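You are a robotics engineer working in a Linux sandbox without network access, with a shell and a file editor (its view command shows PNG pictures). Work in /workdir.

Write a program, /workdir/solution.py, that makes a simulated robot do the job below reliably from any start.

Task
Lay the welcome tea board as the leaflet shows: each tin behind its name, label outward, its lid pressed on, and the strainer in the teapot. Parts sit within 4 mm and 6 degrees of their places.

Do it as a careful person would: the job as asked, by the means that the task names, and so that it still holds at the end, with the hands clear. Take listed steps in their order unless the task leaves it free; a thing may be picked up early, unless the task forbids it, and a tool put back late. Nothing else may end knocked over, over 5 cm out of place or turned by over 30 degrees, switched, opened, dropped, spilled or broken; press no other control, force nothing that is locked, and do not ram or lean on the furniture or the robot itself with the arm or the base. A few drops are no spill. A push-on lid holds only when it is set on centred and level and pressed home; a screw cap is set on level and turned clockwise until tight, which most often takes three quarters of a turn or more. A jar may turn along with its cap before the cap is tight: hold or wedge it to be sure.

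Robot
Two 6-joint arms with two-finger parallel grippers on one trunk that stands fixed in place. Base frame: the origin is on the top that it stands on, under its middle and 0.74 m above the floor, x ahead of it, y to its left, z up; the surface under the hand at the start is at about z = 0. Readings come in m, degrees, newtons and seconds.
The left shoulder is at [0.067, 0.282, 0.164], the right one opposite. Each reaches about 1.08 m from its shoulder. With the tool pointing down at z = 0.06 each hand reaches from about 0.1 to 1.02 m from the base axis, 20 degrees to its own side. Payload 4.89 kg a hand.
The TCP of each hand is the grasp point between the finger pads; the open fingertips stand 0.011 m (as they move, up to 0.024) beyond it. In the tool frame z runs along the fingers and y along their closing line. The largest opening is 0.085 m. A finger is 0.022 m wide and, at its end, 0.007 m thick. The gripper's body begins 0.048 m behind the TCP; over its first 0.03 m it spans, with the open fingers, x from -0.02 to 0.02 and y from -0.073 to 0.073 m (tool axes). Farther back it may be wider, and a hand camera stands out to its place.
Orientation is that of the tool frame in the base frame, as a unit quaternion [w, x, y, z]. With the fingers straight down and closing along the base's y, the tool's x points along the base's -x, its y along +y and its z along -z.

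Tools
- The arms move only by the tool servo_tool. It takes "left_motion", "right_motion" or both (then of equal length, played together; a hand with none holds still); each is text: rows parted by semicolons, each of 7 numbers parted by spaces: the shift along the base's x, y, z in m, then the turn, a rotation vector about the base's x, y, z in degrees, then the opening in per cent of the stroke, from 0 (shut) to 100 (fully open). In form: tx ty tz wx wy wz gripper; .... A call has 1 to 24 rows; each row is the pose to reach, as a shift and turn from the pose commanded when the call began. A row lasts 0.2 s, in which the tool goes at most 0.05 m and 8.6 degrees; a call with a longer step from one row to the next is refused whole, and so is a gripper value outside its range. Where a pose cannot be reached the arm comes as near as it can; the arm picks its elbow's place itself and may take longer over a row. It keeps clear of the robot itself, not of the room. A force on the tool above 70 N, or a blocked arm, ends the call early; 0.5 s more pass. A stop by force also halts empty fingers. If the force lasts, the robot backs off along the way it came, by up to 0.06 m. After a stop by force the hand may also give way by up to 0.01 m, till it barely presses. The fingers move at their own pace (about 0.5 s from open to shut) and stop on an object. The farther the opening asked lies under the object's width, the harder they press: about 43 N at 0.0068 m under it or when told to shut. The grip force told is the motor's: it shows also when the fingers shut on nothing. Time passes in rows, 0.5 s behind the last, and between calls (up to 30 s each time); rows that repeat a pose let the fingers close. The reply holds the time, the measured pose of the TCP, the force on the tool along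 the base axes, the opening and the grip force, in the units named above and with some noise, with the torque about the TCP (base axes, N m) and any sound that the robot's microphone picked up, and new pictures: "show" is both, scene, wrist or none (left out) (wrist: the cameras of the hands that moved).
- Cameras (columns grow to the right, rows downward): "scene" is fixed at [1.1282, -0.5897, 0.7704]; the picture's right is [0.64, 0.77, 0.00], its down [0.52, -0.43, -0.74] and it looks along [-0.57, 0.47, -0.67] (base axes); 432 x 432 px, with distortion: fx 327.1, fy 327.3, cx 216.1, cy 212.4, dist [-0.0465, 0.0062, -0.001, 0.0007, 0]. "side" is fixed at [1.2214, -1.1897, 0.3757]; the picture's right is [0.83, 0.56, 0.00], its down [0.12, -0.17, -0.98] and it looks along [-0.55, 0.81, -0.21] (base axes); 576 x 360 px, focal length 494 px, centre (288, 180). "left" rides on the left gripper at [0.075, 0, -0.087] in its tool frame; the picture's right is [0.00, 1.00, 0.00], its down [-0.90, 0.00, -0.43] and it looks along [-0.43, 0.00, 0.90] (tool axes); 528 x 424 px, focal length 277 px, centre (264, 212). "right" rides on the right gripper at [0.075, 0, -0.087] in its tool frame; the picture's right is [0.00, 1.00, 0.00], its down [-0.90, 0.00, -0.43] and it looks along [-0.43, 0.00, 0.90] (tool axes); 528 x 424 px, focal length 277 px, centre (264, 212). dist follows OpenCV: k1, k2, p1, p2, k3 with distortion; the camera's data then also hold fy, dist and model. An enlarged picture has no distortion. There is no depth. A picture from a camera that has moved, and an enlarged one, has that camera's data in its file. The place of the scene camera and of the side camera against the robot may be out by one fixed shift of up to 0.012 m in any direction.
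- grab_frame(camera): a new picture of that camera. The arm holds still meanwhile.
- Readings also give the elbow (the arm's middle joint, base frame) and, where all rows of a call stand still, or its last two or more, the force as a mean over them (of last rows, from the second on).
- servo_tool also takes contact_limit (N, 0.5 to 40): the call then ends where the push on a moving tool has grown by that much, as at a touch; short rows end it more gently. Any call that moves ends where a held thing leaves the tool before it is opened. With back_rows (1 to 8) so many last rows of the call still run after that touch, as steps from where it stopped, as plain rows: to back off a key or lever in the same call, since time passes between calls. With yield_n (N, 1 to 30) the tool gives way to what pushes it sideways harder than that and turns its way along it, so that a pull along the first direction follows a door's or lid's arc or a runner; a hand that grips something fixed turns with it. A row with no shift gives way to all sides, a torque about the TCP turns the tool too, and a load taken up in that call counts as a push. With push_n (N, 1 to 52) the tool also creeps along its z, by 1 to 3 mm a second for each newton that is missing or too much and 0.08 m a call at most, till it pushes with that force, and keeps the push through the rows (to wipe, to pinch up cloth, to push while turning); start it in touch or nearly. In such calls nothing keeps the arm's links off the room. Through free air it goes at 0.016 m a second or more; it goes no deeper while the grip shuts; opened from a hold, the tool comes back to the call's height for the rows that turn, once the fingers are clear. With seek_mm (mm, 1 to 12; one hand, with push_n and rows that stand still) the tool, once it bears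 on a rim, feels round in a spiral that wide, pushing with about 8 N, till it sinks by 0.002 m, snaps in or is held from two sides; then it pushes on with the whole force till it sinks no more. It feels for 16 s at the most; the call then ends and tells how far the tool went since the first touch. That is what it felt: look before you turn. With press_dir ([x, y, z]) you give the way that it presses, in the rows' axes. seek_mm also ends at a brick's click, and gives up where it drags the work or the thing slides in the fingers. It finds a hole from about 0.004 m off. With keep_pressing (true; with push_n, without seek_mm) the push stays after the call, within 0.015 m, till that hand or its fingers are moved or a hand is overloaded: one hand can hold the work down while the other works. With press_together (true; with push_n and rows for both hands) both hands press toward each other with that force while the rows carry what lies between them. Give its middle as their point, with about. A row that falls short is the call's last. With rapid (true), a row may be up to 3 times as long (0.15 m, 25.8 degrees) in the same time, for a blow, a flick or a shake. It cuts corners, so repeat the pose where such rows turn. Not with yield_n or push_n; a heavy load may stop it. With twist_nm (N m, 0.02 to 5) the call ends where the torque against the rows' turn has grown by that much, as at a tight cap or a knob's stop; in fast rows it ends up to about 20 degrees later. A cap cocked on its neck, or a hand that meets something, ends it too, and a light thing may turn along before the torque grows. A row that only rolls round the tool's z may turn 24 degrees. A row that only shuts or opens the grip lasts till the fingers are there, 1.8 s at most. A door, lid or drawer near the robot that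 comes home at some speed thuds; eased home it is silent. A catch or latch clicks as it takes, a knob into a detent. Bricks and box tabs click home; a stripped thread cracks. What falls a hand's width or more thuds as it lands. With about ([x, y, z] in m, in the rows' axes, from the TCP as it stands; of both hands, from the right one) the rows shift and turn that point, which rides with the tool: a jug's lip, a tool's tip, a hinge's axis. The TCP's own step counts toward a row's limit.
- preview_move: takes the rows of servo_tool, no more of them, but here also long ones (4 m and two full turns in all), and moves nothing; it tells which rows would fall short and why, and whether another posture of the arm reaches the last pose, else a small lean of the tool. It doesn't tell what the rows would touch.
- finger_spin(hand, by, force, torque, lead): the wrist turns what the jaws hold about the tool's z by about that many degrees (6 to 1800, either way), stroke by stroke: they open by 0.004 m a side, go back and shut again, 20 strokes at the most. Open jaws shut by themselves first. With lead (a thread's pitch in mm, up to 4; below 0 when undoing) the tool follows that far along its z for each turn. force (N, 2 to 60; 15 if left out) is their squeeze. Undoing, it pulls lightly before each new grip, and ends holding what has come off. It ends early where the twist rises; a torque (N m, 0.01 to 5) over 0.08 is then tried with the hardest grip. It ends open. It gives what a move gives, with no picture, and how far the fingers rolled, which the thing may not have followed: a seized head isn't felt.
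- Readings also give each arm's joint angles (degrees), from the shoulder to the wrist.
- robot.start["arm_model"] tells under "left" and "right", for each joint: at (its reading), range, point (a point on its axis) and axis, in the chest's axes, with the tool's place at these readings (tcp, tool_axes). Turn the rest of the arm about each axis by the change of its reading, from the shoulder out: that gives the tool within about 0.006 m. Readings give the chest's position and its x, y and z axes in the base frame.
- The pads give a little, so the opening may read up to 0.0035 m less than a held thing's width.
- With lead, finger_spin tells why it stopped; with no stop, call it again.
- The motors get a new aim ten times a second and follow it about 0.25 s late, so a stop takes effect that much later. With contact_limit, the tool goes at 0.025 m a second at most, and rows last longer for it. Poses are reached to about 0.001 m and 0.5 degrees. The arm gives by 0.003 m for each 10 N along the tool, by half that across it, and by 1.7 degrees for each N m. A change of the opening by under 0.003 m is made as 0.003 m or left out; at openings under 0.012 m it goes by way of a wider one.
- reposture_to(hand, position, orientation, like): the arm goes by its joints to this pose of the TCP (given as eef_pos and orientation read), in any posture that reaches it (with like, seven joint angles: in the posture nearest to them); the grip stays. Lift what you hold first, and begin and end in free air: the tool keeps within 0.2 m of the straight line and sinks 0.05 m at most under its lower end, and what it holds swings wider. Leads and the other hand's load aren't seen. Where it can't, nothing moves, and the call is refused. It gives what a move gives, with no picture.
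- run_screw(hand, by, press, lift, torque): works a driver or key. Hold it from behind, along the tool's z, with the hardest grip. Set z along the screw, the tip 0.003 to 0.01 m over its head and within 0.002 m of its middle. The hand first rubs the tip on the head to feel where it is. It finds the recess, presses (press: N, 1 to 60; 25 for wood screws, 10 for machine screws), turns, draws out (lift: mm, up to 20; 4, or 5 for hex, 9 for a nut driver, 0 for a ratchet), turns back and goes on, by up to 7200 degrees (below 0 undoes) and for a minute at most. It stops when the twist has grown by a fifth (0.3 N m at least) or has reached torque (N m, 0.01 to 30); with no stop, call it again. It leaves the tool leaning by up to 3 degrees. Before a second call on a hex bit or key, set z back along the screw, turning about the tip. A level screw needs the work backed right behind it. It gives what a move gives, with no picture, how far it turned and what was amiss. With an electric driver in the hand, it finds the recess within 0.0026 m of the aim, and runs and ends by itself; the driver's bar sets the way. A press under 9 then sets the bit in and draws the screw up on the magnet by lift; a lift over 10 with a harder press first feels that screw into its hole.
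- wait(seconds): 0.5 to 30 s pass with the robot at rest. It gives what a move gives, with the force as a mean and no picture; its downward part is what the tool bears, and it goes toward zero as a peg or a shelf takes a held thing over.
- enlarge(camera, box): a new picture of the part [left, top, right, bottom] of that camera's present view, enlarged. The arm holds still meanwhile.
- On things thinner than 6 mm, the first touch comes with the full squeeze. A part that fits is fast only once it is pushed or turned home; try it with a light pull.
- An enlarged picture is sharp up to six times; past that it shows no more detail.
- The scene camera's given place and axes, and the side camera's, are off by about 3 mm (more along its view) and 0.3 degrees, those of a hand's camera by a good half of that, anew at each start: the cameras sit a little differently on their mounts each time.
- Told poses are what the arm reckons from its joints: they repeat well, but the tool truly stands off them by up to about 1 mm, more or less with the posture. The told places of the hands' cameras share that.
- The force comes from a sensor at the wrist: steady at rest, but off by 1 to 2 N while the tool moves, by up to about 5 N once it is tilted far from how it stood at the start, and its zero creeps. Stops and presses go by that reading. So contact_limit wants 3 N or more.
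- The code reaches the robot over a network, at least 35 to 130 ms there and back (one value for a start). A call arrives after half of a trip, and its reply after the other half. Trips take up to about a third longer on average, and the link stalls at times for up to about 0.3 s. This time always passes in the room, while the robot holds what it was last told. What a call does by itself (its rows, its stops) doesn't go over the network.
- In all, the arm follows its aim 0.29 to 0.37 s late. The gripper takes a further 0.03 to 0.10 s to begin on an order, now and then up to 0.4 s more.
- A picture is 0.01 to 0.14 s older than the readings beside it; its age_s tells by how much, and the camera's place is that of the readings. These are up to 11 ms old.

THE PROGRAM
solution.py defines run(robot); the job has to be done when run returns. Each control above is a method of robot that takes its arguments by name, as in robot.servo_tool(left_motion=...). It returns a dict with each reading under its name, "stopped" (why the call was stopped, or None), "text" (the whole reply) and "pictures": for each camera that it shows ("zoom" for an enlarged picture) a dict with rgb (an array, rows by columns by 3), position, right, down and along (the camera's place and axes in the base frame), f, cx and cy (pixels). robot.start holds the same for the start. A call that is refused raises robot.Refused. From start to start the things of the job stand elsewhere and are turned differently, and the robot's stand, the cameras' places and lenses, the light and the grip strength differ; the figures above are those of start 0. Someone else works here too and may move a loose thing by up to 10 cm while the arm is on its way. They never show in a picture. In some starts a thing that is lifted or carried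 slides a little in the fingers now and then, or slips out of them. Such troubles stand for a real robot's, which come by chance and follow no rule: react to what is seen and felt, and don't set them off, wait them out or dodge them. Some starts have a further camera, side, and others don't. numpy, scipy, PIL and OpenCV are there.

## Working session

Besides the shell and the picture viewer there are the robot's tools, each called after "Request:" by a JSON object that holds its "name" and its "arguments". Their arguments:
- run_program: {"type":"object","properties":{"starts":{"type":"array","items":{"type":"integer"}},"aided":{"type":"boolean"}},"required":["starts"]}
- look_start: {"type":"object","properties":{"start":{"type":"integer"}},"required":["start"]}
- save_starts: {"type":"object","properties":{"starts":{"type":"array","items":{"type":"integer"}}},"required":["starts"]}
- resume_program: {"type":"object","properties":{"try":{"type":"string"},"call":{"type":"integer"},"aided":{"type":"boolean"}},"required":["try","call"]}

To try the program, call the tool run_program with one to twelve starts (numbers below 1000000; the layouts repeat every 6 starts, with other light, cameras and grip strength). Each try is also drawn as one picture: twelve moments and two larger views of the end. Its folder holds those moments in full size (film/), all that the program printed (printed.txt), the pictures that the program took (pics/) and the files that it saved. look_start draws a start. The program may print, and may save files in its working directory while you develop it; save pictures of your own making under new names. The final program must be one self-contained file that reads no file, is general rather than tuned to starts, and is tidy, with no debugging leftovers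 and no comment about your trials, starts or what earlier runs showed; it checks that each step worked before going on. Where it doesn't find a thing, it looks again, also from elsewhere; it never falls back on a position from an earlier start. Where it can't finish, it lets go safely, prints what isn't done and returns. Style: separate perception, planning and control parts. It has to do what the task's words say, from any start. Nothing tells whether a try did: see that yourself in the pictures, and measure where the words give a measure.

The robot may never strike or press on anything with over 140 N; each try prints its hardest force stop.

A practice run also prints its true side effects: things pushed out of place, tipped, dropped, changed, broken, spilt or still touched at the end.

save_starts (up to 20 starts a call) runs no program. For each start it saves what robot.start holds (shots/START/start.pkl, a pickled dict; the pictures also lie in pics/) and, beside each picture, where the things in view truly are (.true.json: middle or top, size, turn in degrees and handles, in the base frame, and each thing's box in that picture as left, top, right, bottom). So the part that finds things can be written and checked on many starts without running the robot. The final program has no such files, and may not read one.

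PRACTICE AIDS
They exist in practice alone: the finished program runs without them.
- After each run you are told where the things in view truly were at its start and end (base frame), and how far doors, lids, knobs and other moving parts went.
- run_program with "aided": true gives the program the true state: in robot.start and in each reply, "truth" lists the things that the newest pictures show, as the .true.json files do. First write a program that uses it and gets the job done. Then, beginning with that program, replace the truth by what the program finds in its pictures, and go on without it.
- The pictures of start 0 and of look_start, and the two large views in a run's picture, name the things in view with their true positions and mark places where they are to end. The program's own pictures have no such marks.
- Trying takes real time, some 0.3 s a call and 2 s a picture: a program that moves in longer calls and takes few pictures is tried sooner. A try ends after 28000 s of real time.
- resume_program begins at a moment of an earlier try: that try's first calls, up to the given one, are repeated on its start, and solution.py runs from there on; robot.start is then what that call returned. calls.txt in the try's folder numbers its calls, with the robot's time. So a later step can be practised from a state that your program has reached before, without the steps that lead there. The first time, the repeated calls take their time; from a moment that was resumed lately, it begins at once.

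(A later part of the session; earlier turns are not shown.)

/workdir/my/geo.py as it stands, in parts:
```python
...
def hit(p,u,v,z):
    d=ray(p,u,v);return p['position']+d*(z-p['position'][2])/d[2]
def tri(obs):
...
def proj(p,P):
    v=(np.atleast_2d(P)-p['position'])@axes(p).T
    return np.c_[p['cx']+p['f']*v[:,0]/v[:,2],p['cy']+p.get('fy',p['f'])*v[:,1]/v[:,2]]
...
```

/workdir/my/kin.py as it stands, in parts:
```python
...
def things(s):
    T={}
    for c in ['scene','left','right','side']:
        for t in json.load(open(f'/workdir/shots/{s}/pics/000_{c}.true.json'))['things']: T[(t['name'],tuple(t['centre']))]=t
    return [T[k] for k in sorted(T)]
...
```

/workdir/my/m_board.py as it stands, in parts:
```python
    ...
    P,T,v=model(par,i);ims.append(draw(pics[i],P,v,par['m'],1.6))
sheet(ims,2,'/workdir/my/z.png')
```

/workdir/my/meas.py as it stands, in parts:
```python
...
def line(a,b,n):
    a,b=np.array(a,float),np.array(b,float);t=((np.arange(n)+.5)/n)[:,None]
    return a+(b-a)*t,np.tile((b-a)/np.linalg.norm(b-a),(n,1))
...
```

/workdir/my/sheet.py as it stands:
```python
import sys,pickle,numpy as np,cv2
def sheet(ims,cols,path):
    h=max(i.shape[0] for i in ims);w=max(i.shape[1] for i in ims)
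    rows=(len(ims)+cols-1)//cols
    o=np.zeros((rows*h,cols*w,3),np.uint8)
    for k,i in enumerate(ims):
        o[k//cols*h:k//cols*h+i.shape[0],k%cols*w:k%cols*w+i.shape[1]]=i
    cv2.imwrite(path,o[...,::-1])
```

View /workdir/my/za.png

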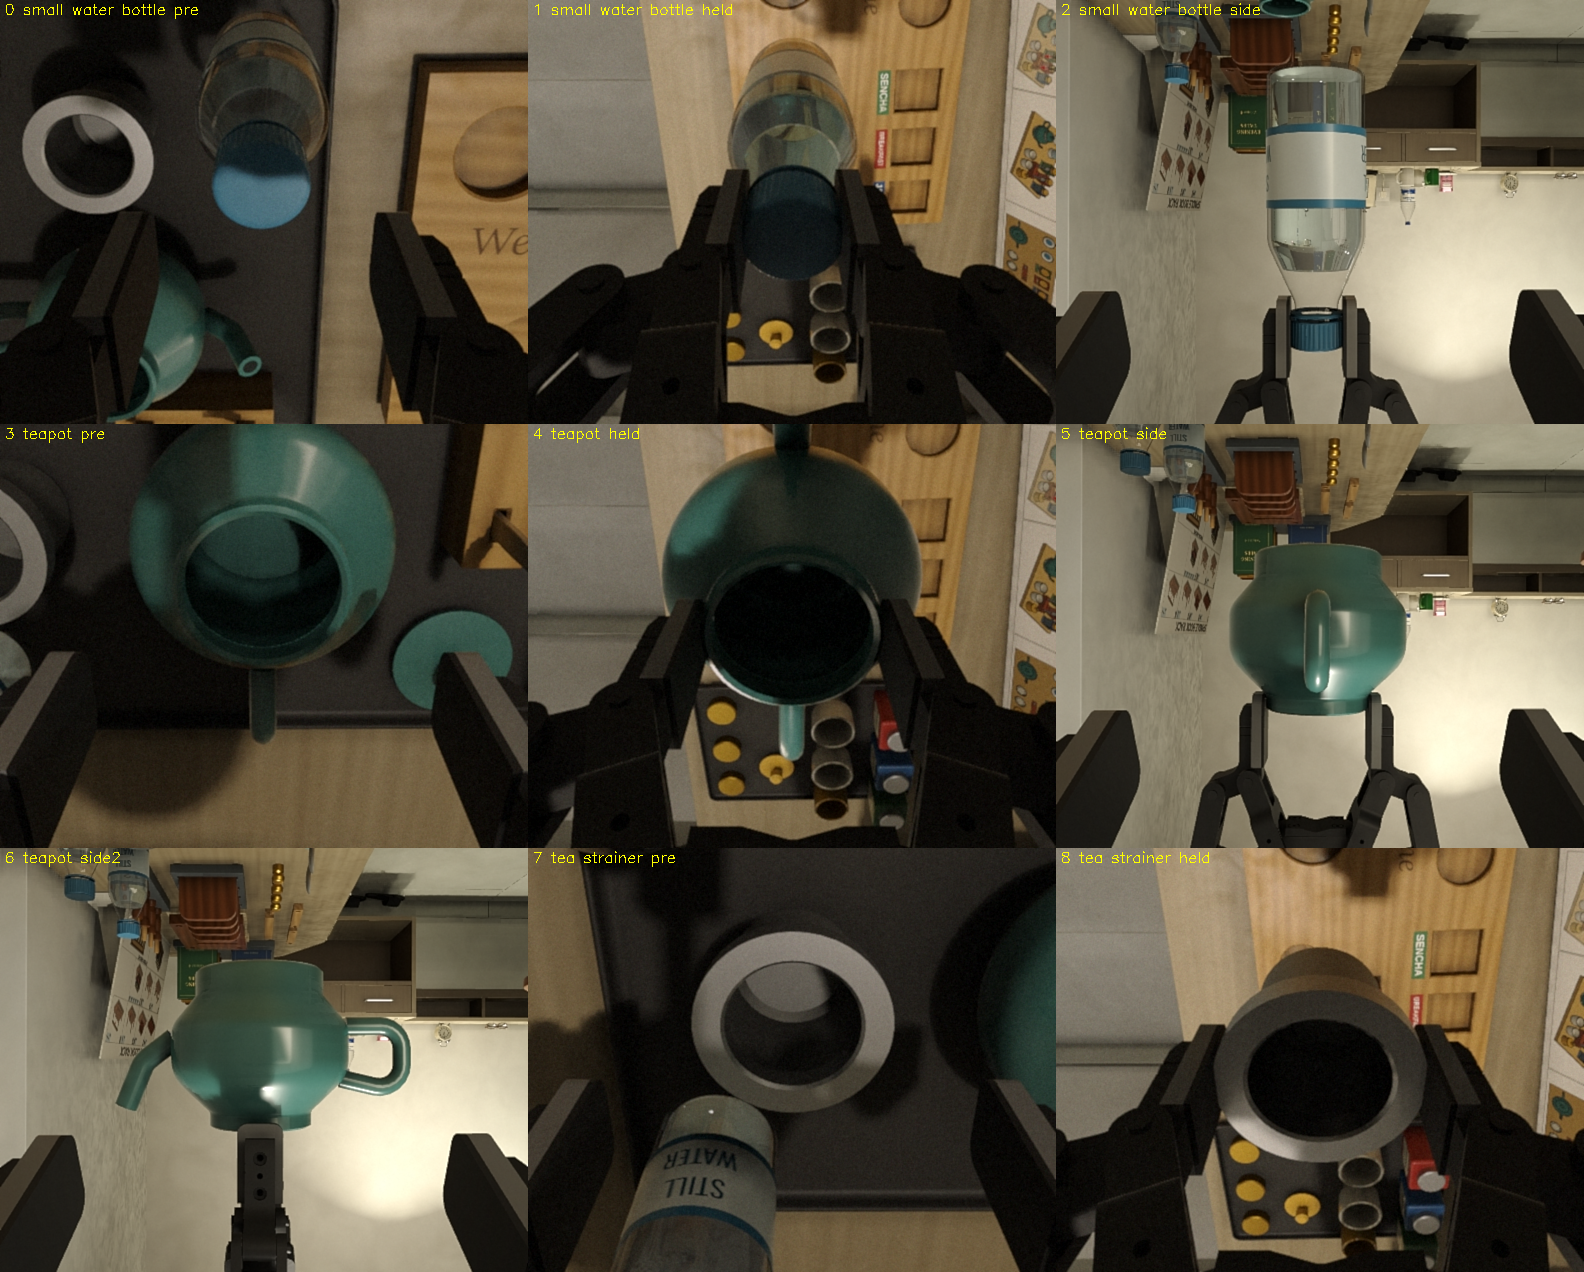

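View /workdir/my/zb.png

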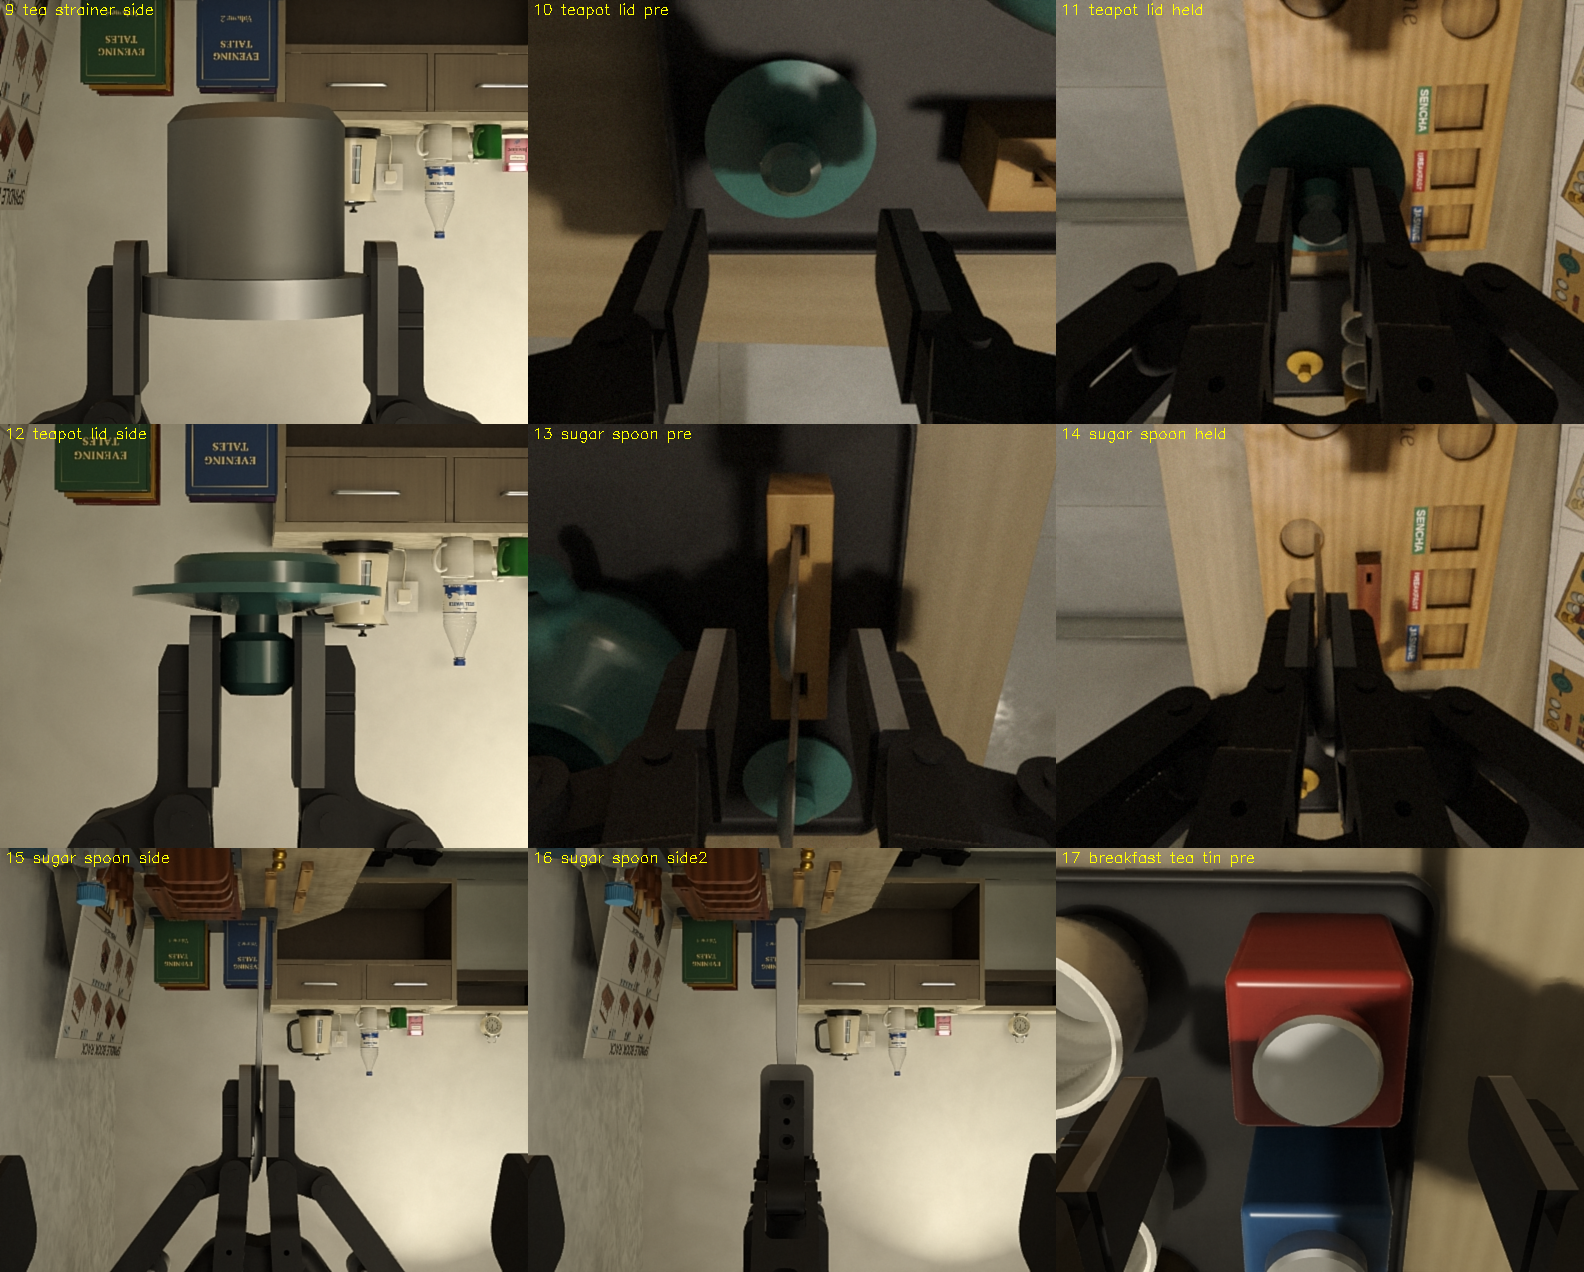

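View /workdir/my/zc.png

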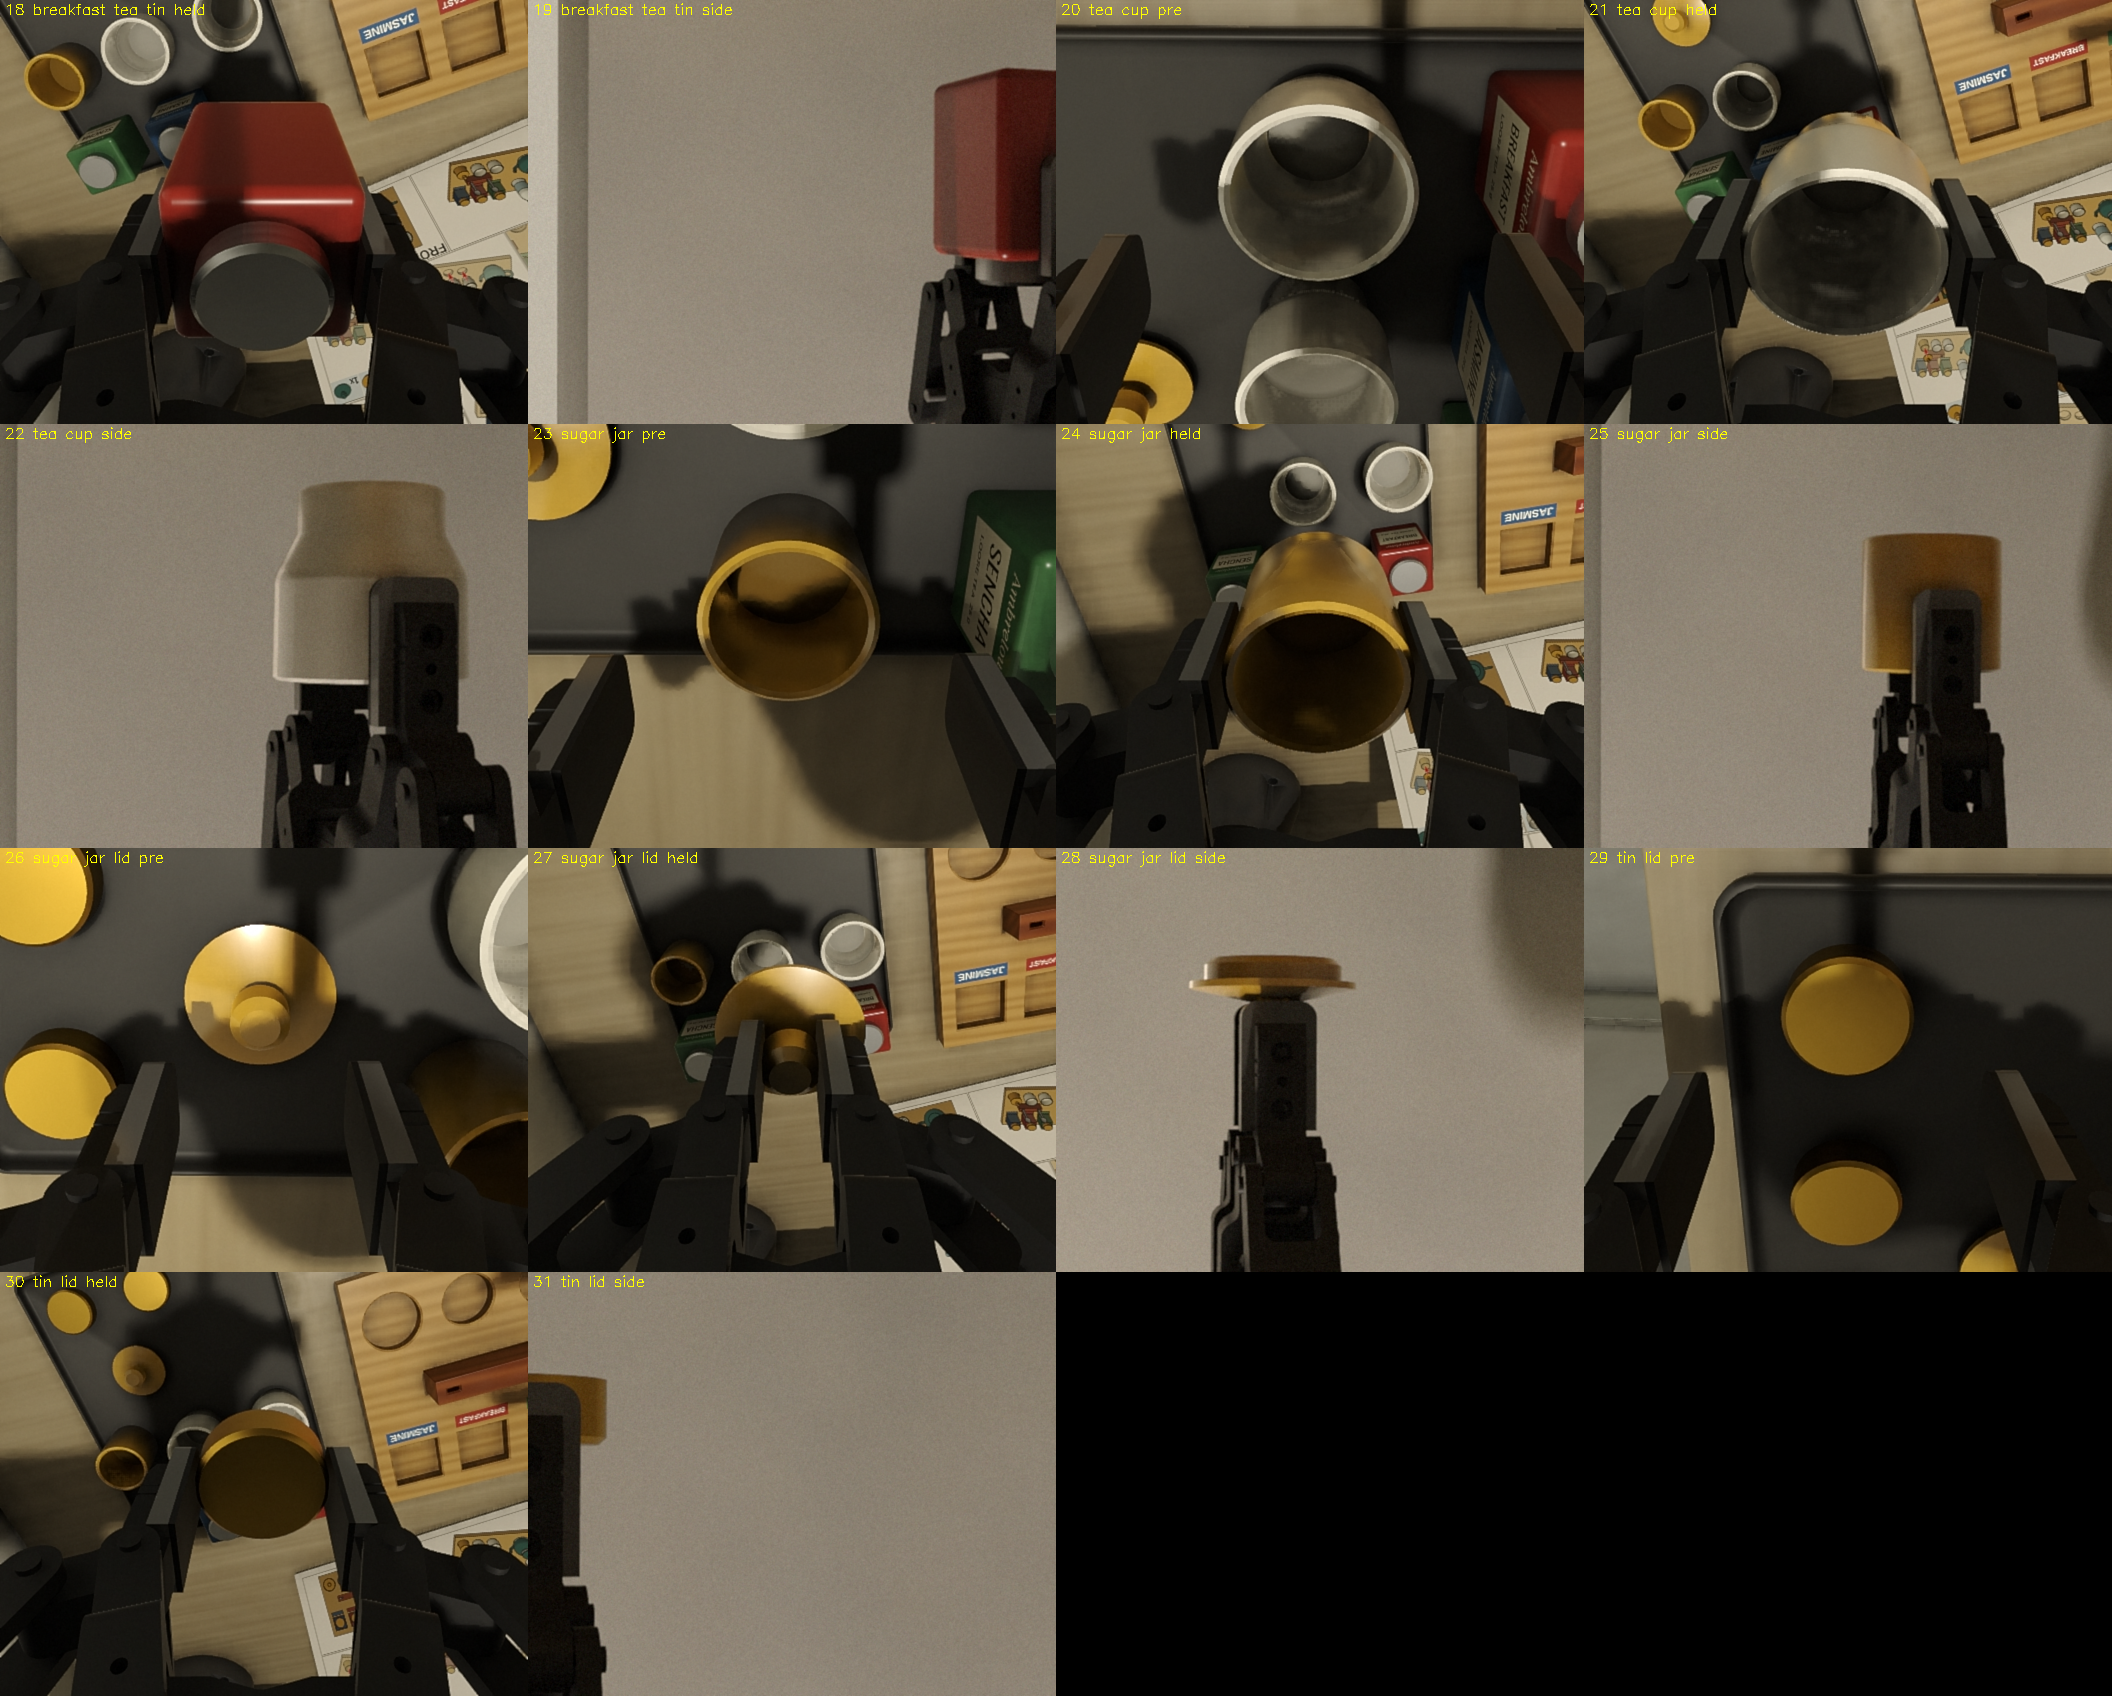

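```bash
cd /workdir && cat > my/side7.py <<'E'
import sys;sys.path.insert(0,'/workdir/my')
from geo import *
np.set_printoptions(precision=2,suppress=True)
L=pickle.load(open('runs/009_start3/e7.pkl','rb'))
def tip(g):
    a=np.arcsin((g/2-5.1)/57);return (11+13*(np.cos(a)-0.755)/0.245)
def plane(i,hi,zt,w,half,z0,z1,k):
    p=L[i]['pic'];P,R=L[hi]['pose'];print(L[i]['tag'],P,R[:,2],p['position'])
    base=P-np.array([0,0,(tip(w)+zt)*1e-3])
    d=base-p['position'];d[2]=0;d/=np.linalg.norm(d);u=np.cross(d,[0,0,1])
    Z,U=np.meshgrid(np.arange(z1,z0,-1/k),np.arange(-half,half,1/k),indexing='ij')
    Q=base+U.reshape(-1,1)*u*1e-3+Z.reshape(-1,1)*np.array([0,0,1e-3])
    uv=proj(p,Q)-.5
    im=cv2.remap(p['rgb'],uv[:,0].reshape(Z.shape).astype('f4'),uv[:,1].reshape(Z.shape).astype('f4'),cv2.INTER_CUBIC)
    for z in range(int(np.ceil(z0/10))*10,z1,10):
        y=int((z1-z)*k);cv2.line(im,(0,y),(im.shape[1],y),(255,255,0),1) if 0 else [cv2.circle(im,(int((x+half)*k),y),1,(255,0,255),-1) for x in range(-half//10*10,half,10)];cv2.putText(im,str(z),(2,y),0,.4,(255,255,0))
    cv2.line(im,(int(half*k),0),(int(half*k),15),(255,255,0))
    return im
ims=[plane(2,1,116,27,40,-10,150,5),plane(6,4,74.5,54,90,-10,100,5),plane(9,8,36,58,40,-10,60,8),plane(12,11,14,18,40,-10,40,8),plane(15,14,62,4.5,20,-10,130,6),plane(16,14,62,4.5,20,-10,130,6)]
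H=max(i.shape[0] for i in ims)
pad=lambda i,H:np.vstack([i,np.zeros((H-i.shape[0],i.shape[1],3),'u1')])
a=np.hstack([pad(ims[0],840),pad(ims[1],840),ims[4][:840],ims[5][:840]]);b=np.hstack([pad(ims[2],560),pad(ims[3],560)])
b=np.hstack([b,np.zeros((560,a.shape[1]-b.shape[1],3),'u1')])
cv2.imwrite('my/z.png',np.vstack([a,b])[...,::-1])
for i in (18,21,24,27,30): print(L[i]['pose'][0],L[i]['pose'][1][:,0],L[i]['pose'][1][:,2])
E
python3 my/side7.py; grep -n "" runs/009_start3/calls.txt | sed -n 95,125p | cut -c1-220
```

```text
small water bottle side [ 0.55 -0.15  0.37] [-0.  0. -1.] [0.55 0.13 0.3 ]
teapot side2 [ 0.55 -0.15  0.35] [ 0.01 -0.   -1.  ] [0.55 0.13 0.3 ]
tea strainer side [ 0.55 -0.15  0.33] [-0. -0. -1.] [0.55 0.13 0.3 ]
teapot lid side [ 0.55 -0.15  0.32] [ 0.   -0.01 -1.  ] [0.55 0.13 0.3 ]
sugar spoon side [ 0.55 -0.15  0.33] [-0.  0. -1.] [0.55 0.13 0.3 ]
sugar spoon side2 [ 0.55 -0.15  0.33] [-0.  0. -1.] [0.55 0.13 0.3 ]
[0.47 0.18 0.31] [ 0.95 -0.32  0.01] [ 0.01 -0.   -1.  ]
[0.52 0.18 0.31] [ 0.96 -0.29  0.  ] [ 0.  0. -1.]
[0.52 0.27 0.31] [ 0.99 -0.12  0.  ] [-0.   -0.01 -1.  ]
[0.56 0.25 0.31] [ 0.99 -0.16 -0.  ] [-0. -0. -1.]
[0.61 0.19 0.31] [ 0.97 -0.26 -0.  ] [-0. -0. -1.]
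95:95 191.9 s servo_tool
96:96 194.3 s servo_tool
97:97 195.7 s servo_tool
98:98 197.7 s servo_tool
99:99 199.1 s servo_tool
100:100 201.2 s servo_tool
101:101 201.2 s enlarge
102:102 204.1 s servo_tool
103:103 205.7 s servo_tool
104:104 208.5 s servo_tool
105:105 211.3 s servo_tool
106:106 212.3 s servo_tool
107:107 212.4 s enlarge
108:108 212.5 s enlarge
109:109 215.2 s servo_tool
110:110 217.7 s servo_tool
111:111 220.3 s servo_tool
112:112 221.8 s servo_tool
113:113 223.8 s servo_tool
114:114 225.6 s servo_tool
115:115 227.6 s servo_tool
116:116 227.8 s enlarge
117:117 230.6 s servo_tool
118:118 232.2 s servo_tool
119:119 235.2 s servo_tool
120:120 238.4 s servo_tool
121:121 239.4 s servo_tool
122:122 239.5 s enlarge
123:123 239.6 s enlarge
124:124 242.7 s servo_tool
125:125 245.3 s servo_tool
```

View /workdir/my/z.png

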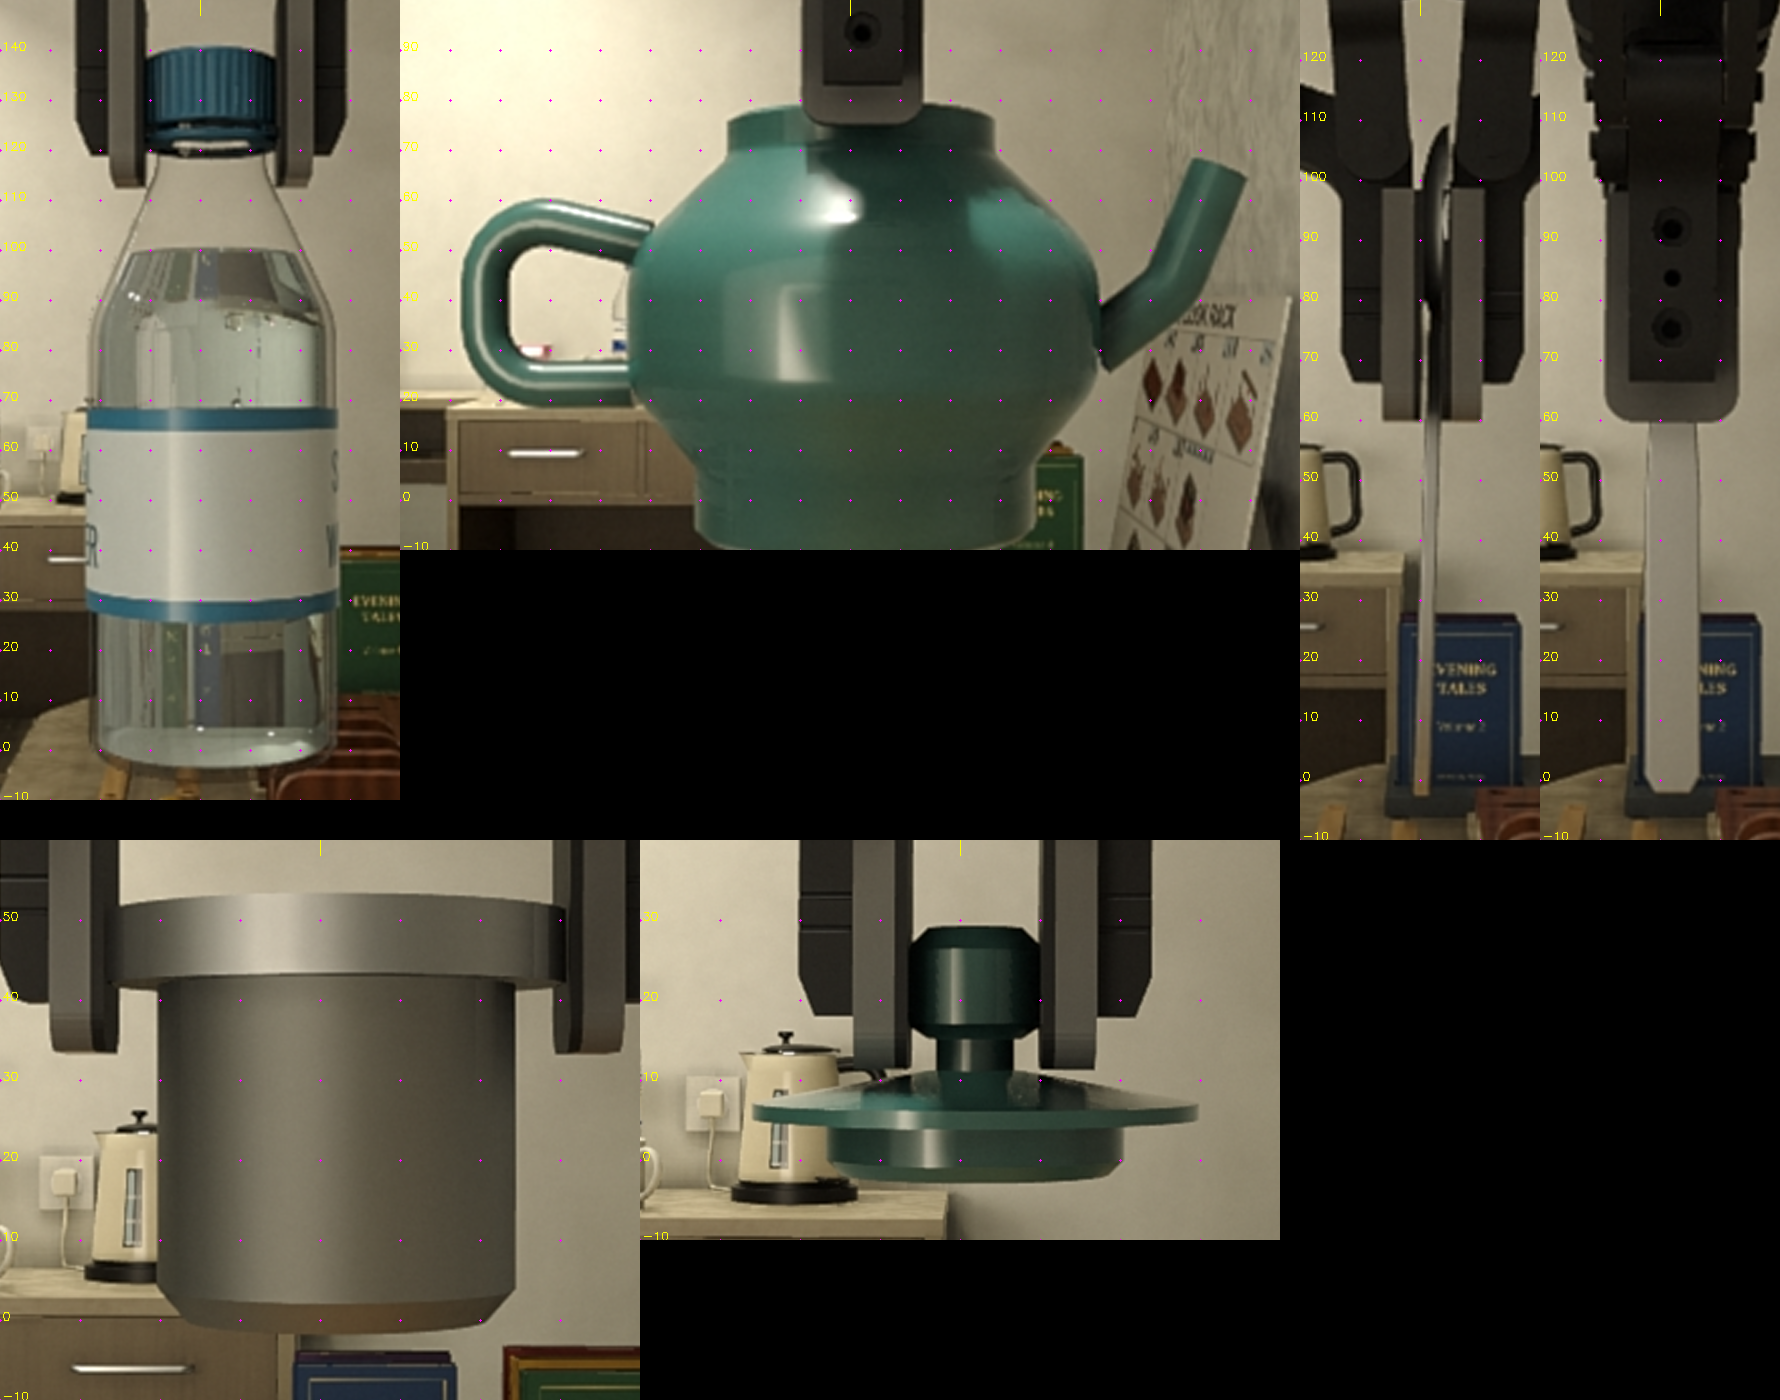

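```bash
cd /workdir && python3 - <<'E'
import sys;sys.path.insert(0,'my')
from kin import *
for t in things(3): print({k:v for k,v in t.items() if k not in('box',)})
from collections import defaultdict
D=defaultdict(list)
for s in range(6):
    d=defaultdict(list)
    for t in things(s): d[t['name']].append(round(t['yaw']))
    for k in d: D[k].append(d[k])
for k in D: print(k,D[k])
E
python3 -c "
import pickle;d=pickle.load(open('/workdir/shots/3/start.pkl','rb'));print(d.keys());print(d['arm_model']['left']);print(d['pictures']['left'].keys())"; ls runs/009_start3 runs/009_start3/pics | head -20; cat runs/009_start3/pics/$(ls runs/009_start3/pics | grep json | sed -n 8p)
```

```text
{'name': 'bamboo tea board', 'centre': [0.491, -0.087, 0.027], 'size': [0.4, 0.25, 0.054], 'yaw': 93.0, 'tilt': 0, 'foot_top_z': [0.0, 0.054]}
{'name': 'breakfast tea tin', 'centre': [0.416, 0.197, 0.041], 'size': [0.048, 0.048, 0.069], 'yaw': 92.0, 'tilt': 0, 'foot_top_z': [0.006, 0.075]}
{'name': 'jasmine tea tin', 'centre': [0.414, 0.275, 0.041], 'size': [0.048, 0.048, 0.069], 'yaw': 92.0, 'tilt': 0, 'foot_top_z': [0.006, 0.075]}
{'name': 'sencha tea tin', 'centre': [0.411, 0.353, 0.041], 'size': [0.048, 0.048, 0.069], 'yaw': 92.0, 'tilt': 0, 'foot_top_z': [0.006, 0.075]}
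{'name': 'small water bottle', 'centre': [0.376, -0.374, 0.076], 'size': [0.05, 0.05, 0.14], 'yaw': 92.0, 'tilt': 0, 'foot_top_z': [0.006, 0.146]}
{'name': 'small water bottle', 'centre': [0.382, -0.53, 0.076], 'size': [0.05, 0.05, 0.14], 'yaw': 92.0, 'tilt': 0, 'foot_top_z': [0.006, 0.146]}
{'name': 'sugar jar', 'centre': [0.493, 0.358, 0.029], 'size': [0.05, 0.05, 0.046], 'yaw': 92.0, 'tilt': 0, 'foot_top_z': [0.006, 0.052]}
{'name': 'sugar jar lid', 'centre': [0.573, 0.318, 0.022], 'size': [0.05, 0.05, 0.031], 'yaw': 92.0, 'tilt': 0, 'foot_top_z': [0.006, 0.037]}
{'name': 'sugar spoon', 'centre': [0.599, -0.377, 0.064], 'size': [0.023, 0.005, 0.112], 'yaw': 92.0, 'tilt': 2, 'foot_top_z': [0.008, 0.12]}
{'name': 'sugar spoon', 'centre': [0.602, -0.441, 0.064], 'size': [0.023, 0.005, 0.112], 'yaw': 92.0, 'tilt': 2, 'foot_top_z': [0.008, 0.12]}
{'name': 'tea cup', 'centre': [0.496, 0.279, 0.032], 'size': [0.055, 0.055, 0.052], 'yaw': 92.0, 'tilt': 0, 'foot_top_z': [0.006, 0.058]}
{'name': 'tea cup', 'centre': [0.498, 0.198, 0.032], 'size': [0.055, 0.055, 0.052], 'yaw': 92.0, 'tilt': 0, 'foot_top_z': [0.006, 0.058]}
{'name': 'tea strainer', 'centre': [0.411, -0.451, 0.032], 'size': [0.058, 0.058, 0.051], 'yaw': 92.0, 'tilt': 0, 'foot_top_z': [0.006, 0.057]}
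{'name': 'teapot', 'centre': [0.516, -0.449, 0.047], 'size': [0.16, 0.092, 0.082], 'yaw': 92.0, 'tilt': 0, 'foot_top_z': [0.006, 0.088]}
{'name': 'teapot lid', 'centre': [0.608, -0.517, 0.022], 'size': [0.056, 0.056, 0.031], 'yaw': 92.0, 'tilt': 0, 'foot_top_z': [0.006, 0.037]}
{'name': 'tin lid', 'centre': [0.647, 0.208, 0.013], 'size': [0.04, 0.04, 0.014], 'yaw': -178.0, 'tilt': 0, 'foot_top_z': [0.006, 0.02]}
bamboo tea board [[85], [91], [94], [93], [84], [92]]
breakfast tea tin [[89], [83], [85], [92], [100], [90]]
jasmine tea tin [[89], [83], [85], [92], [100], [90]]
sencha tea tin [[89], [83], [85], [92], [100], [90]]
small water bottle [[84, 84], [82, 82], [93, 93], [92, 92], [90, 90], [86, 86]]
sugar jar [[89], [83], [85], [92], [100], [90]]
sugar jar lid [[89], [83], [85], [92], [100], [90]]
sugar spoon [[84, 84], [82, 82], [93, 93], [92, 92], [90, 90], [86, 86]]
tea cup [[89, 89], [83, 83], [85, 85], [92, 92], [100, 100], [90, 90]]
tea strainer [[84], [82], [93], [92], [90], [86]]
teapot [[84], [82], [93], [92], [90], [86]]
teapot lid [[84], [82], [93], [92], [90], [86]]
tin lid [[179], [173], [175], [-178], [-170], [-180]]
dict_keys(['stopped', 'text', 'time', 'left_eef_pos', 'left_orientation', 'left_ft_force', 'left_wrist_torque', 'left_finger_gap', 'left_gripper_force', 'left_joint angles', 'left_elbow', 'right_eef_pos', 'right_orientation', 'right_ft_force', 'right_wrist_torque', 'right_finger_gap', 'right_gripper_force', 'right_joint angles', 'right_elbow', 'chest position', 'chest axes', 'pictures', 'arm_model'])
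{'at': [0.6, -7.46, 0.0, 111.32, 103.95, 90.21, 0.16], 'range': [[-170.0, 170.0], [-95.0, 112.0], [0.0, 0.0], [2.0, 164.0], [-66.0, 273.0], [-170.0, 170.0], [-175.0, 175.0]], 'point': [[0.06, 0.42, 0.0], [0.0585, 0.282, 0.0], [0.0585, 0.282, 0.0], [0.0047, 0.4136, 0.4214], [0.3853, 0.4096, 0.3275], [0.384, 0.2826, 0.3275], [0.4841, 0.2819, 0.2277]], 'axis': [[0.0, 0.0, -1.0], [0.0105, 0.9999, 0.0], [0.0, 0.0, 0.0], [0.0105, 0.9999, 0.0], [-0.0105, -0.9999, 0.0], [0.9999, -0.0105, 0.0016], [-0.0017, -0.0037, 1.0]], 'slides': [False, False, False, False, False, False, False], 'tcp': [0.4844, 0.2824, 0.0857], 'tool_axes': [[-1.0, 0.0078, -0.0016], [0.0078, 1.0, 0.0037], [0.0017, 0.0037, -1.0]]}
dict_keys(['position', 'right', 'down', 'along', 'f', 'cx', 'cy', 'age_s', 'rgb'])
runs/009_start3:
calls.txt
e7.pkl
film
film.png
pics
printed.txt
solution.py

runs/009_start3/pics:
000_left.json
000_left.png
000_right.json
000_right.png
000_scene.json
000_scene.png
000_side.json
000_side.png
007_zoom.json
007_zoom.png
{"position": [0.5127, -0.3713, 0.2366], "right": [0.9995, 0.0327, 0.0008], "down": [0.0291, -0.9014, 0.4322], "along": [0.0149, -0.4319, -0.9018], "f": 554.3, "cx": 264.0, "cy": 164.0, "age_s": 0.044}
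```

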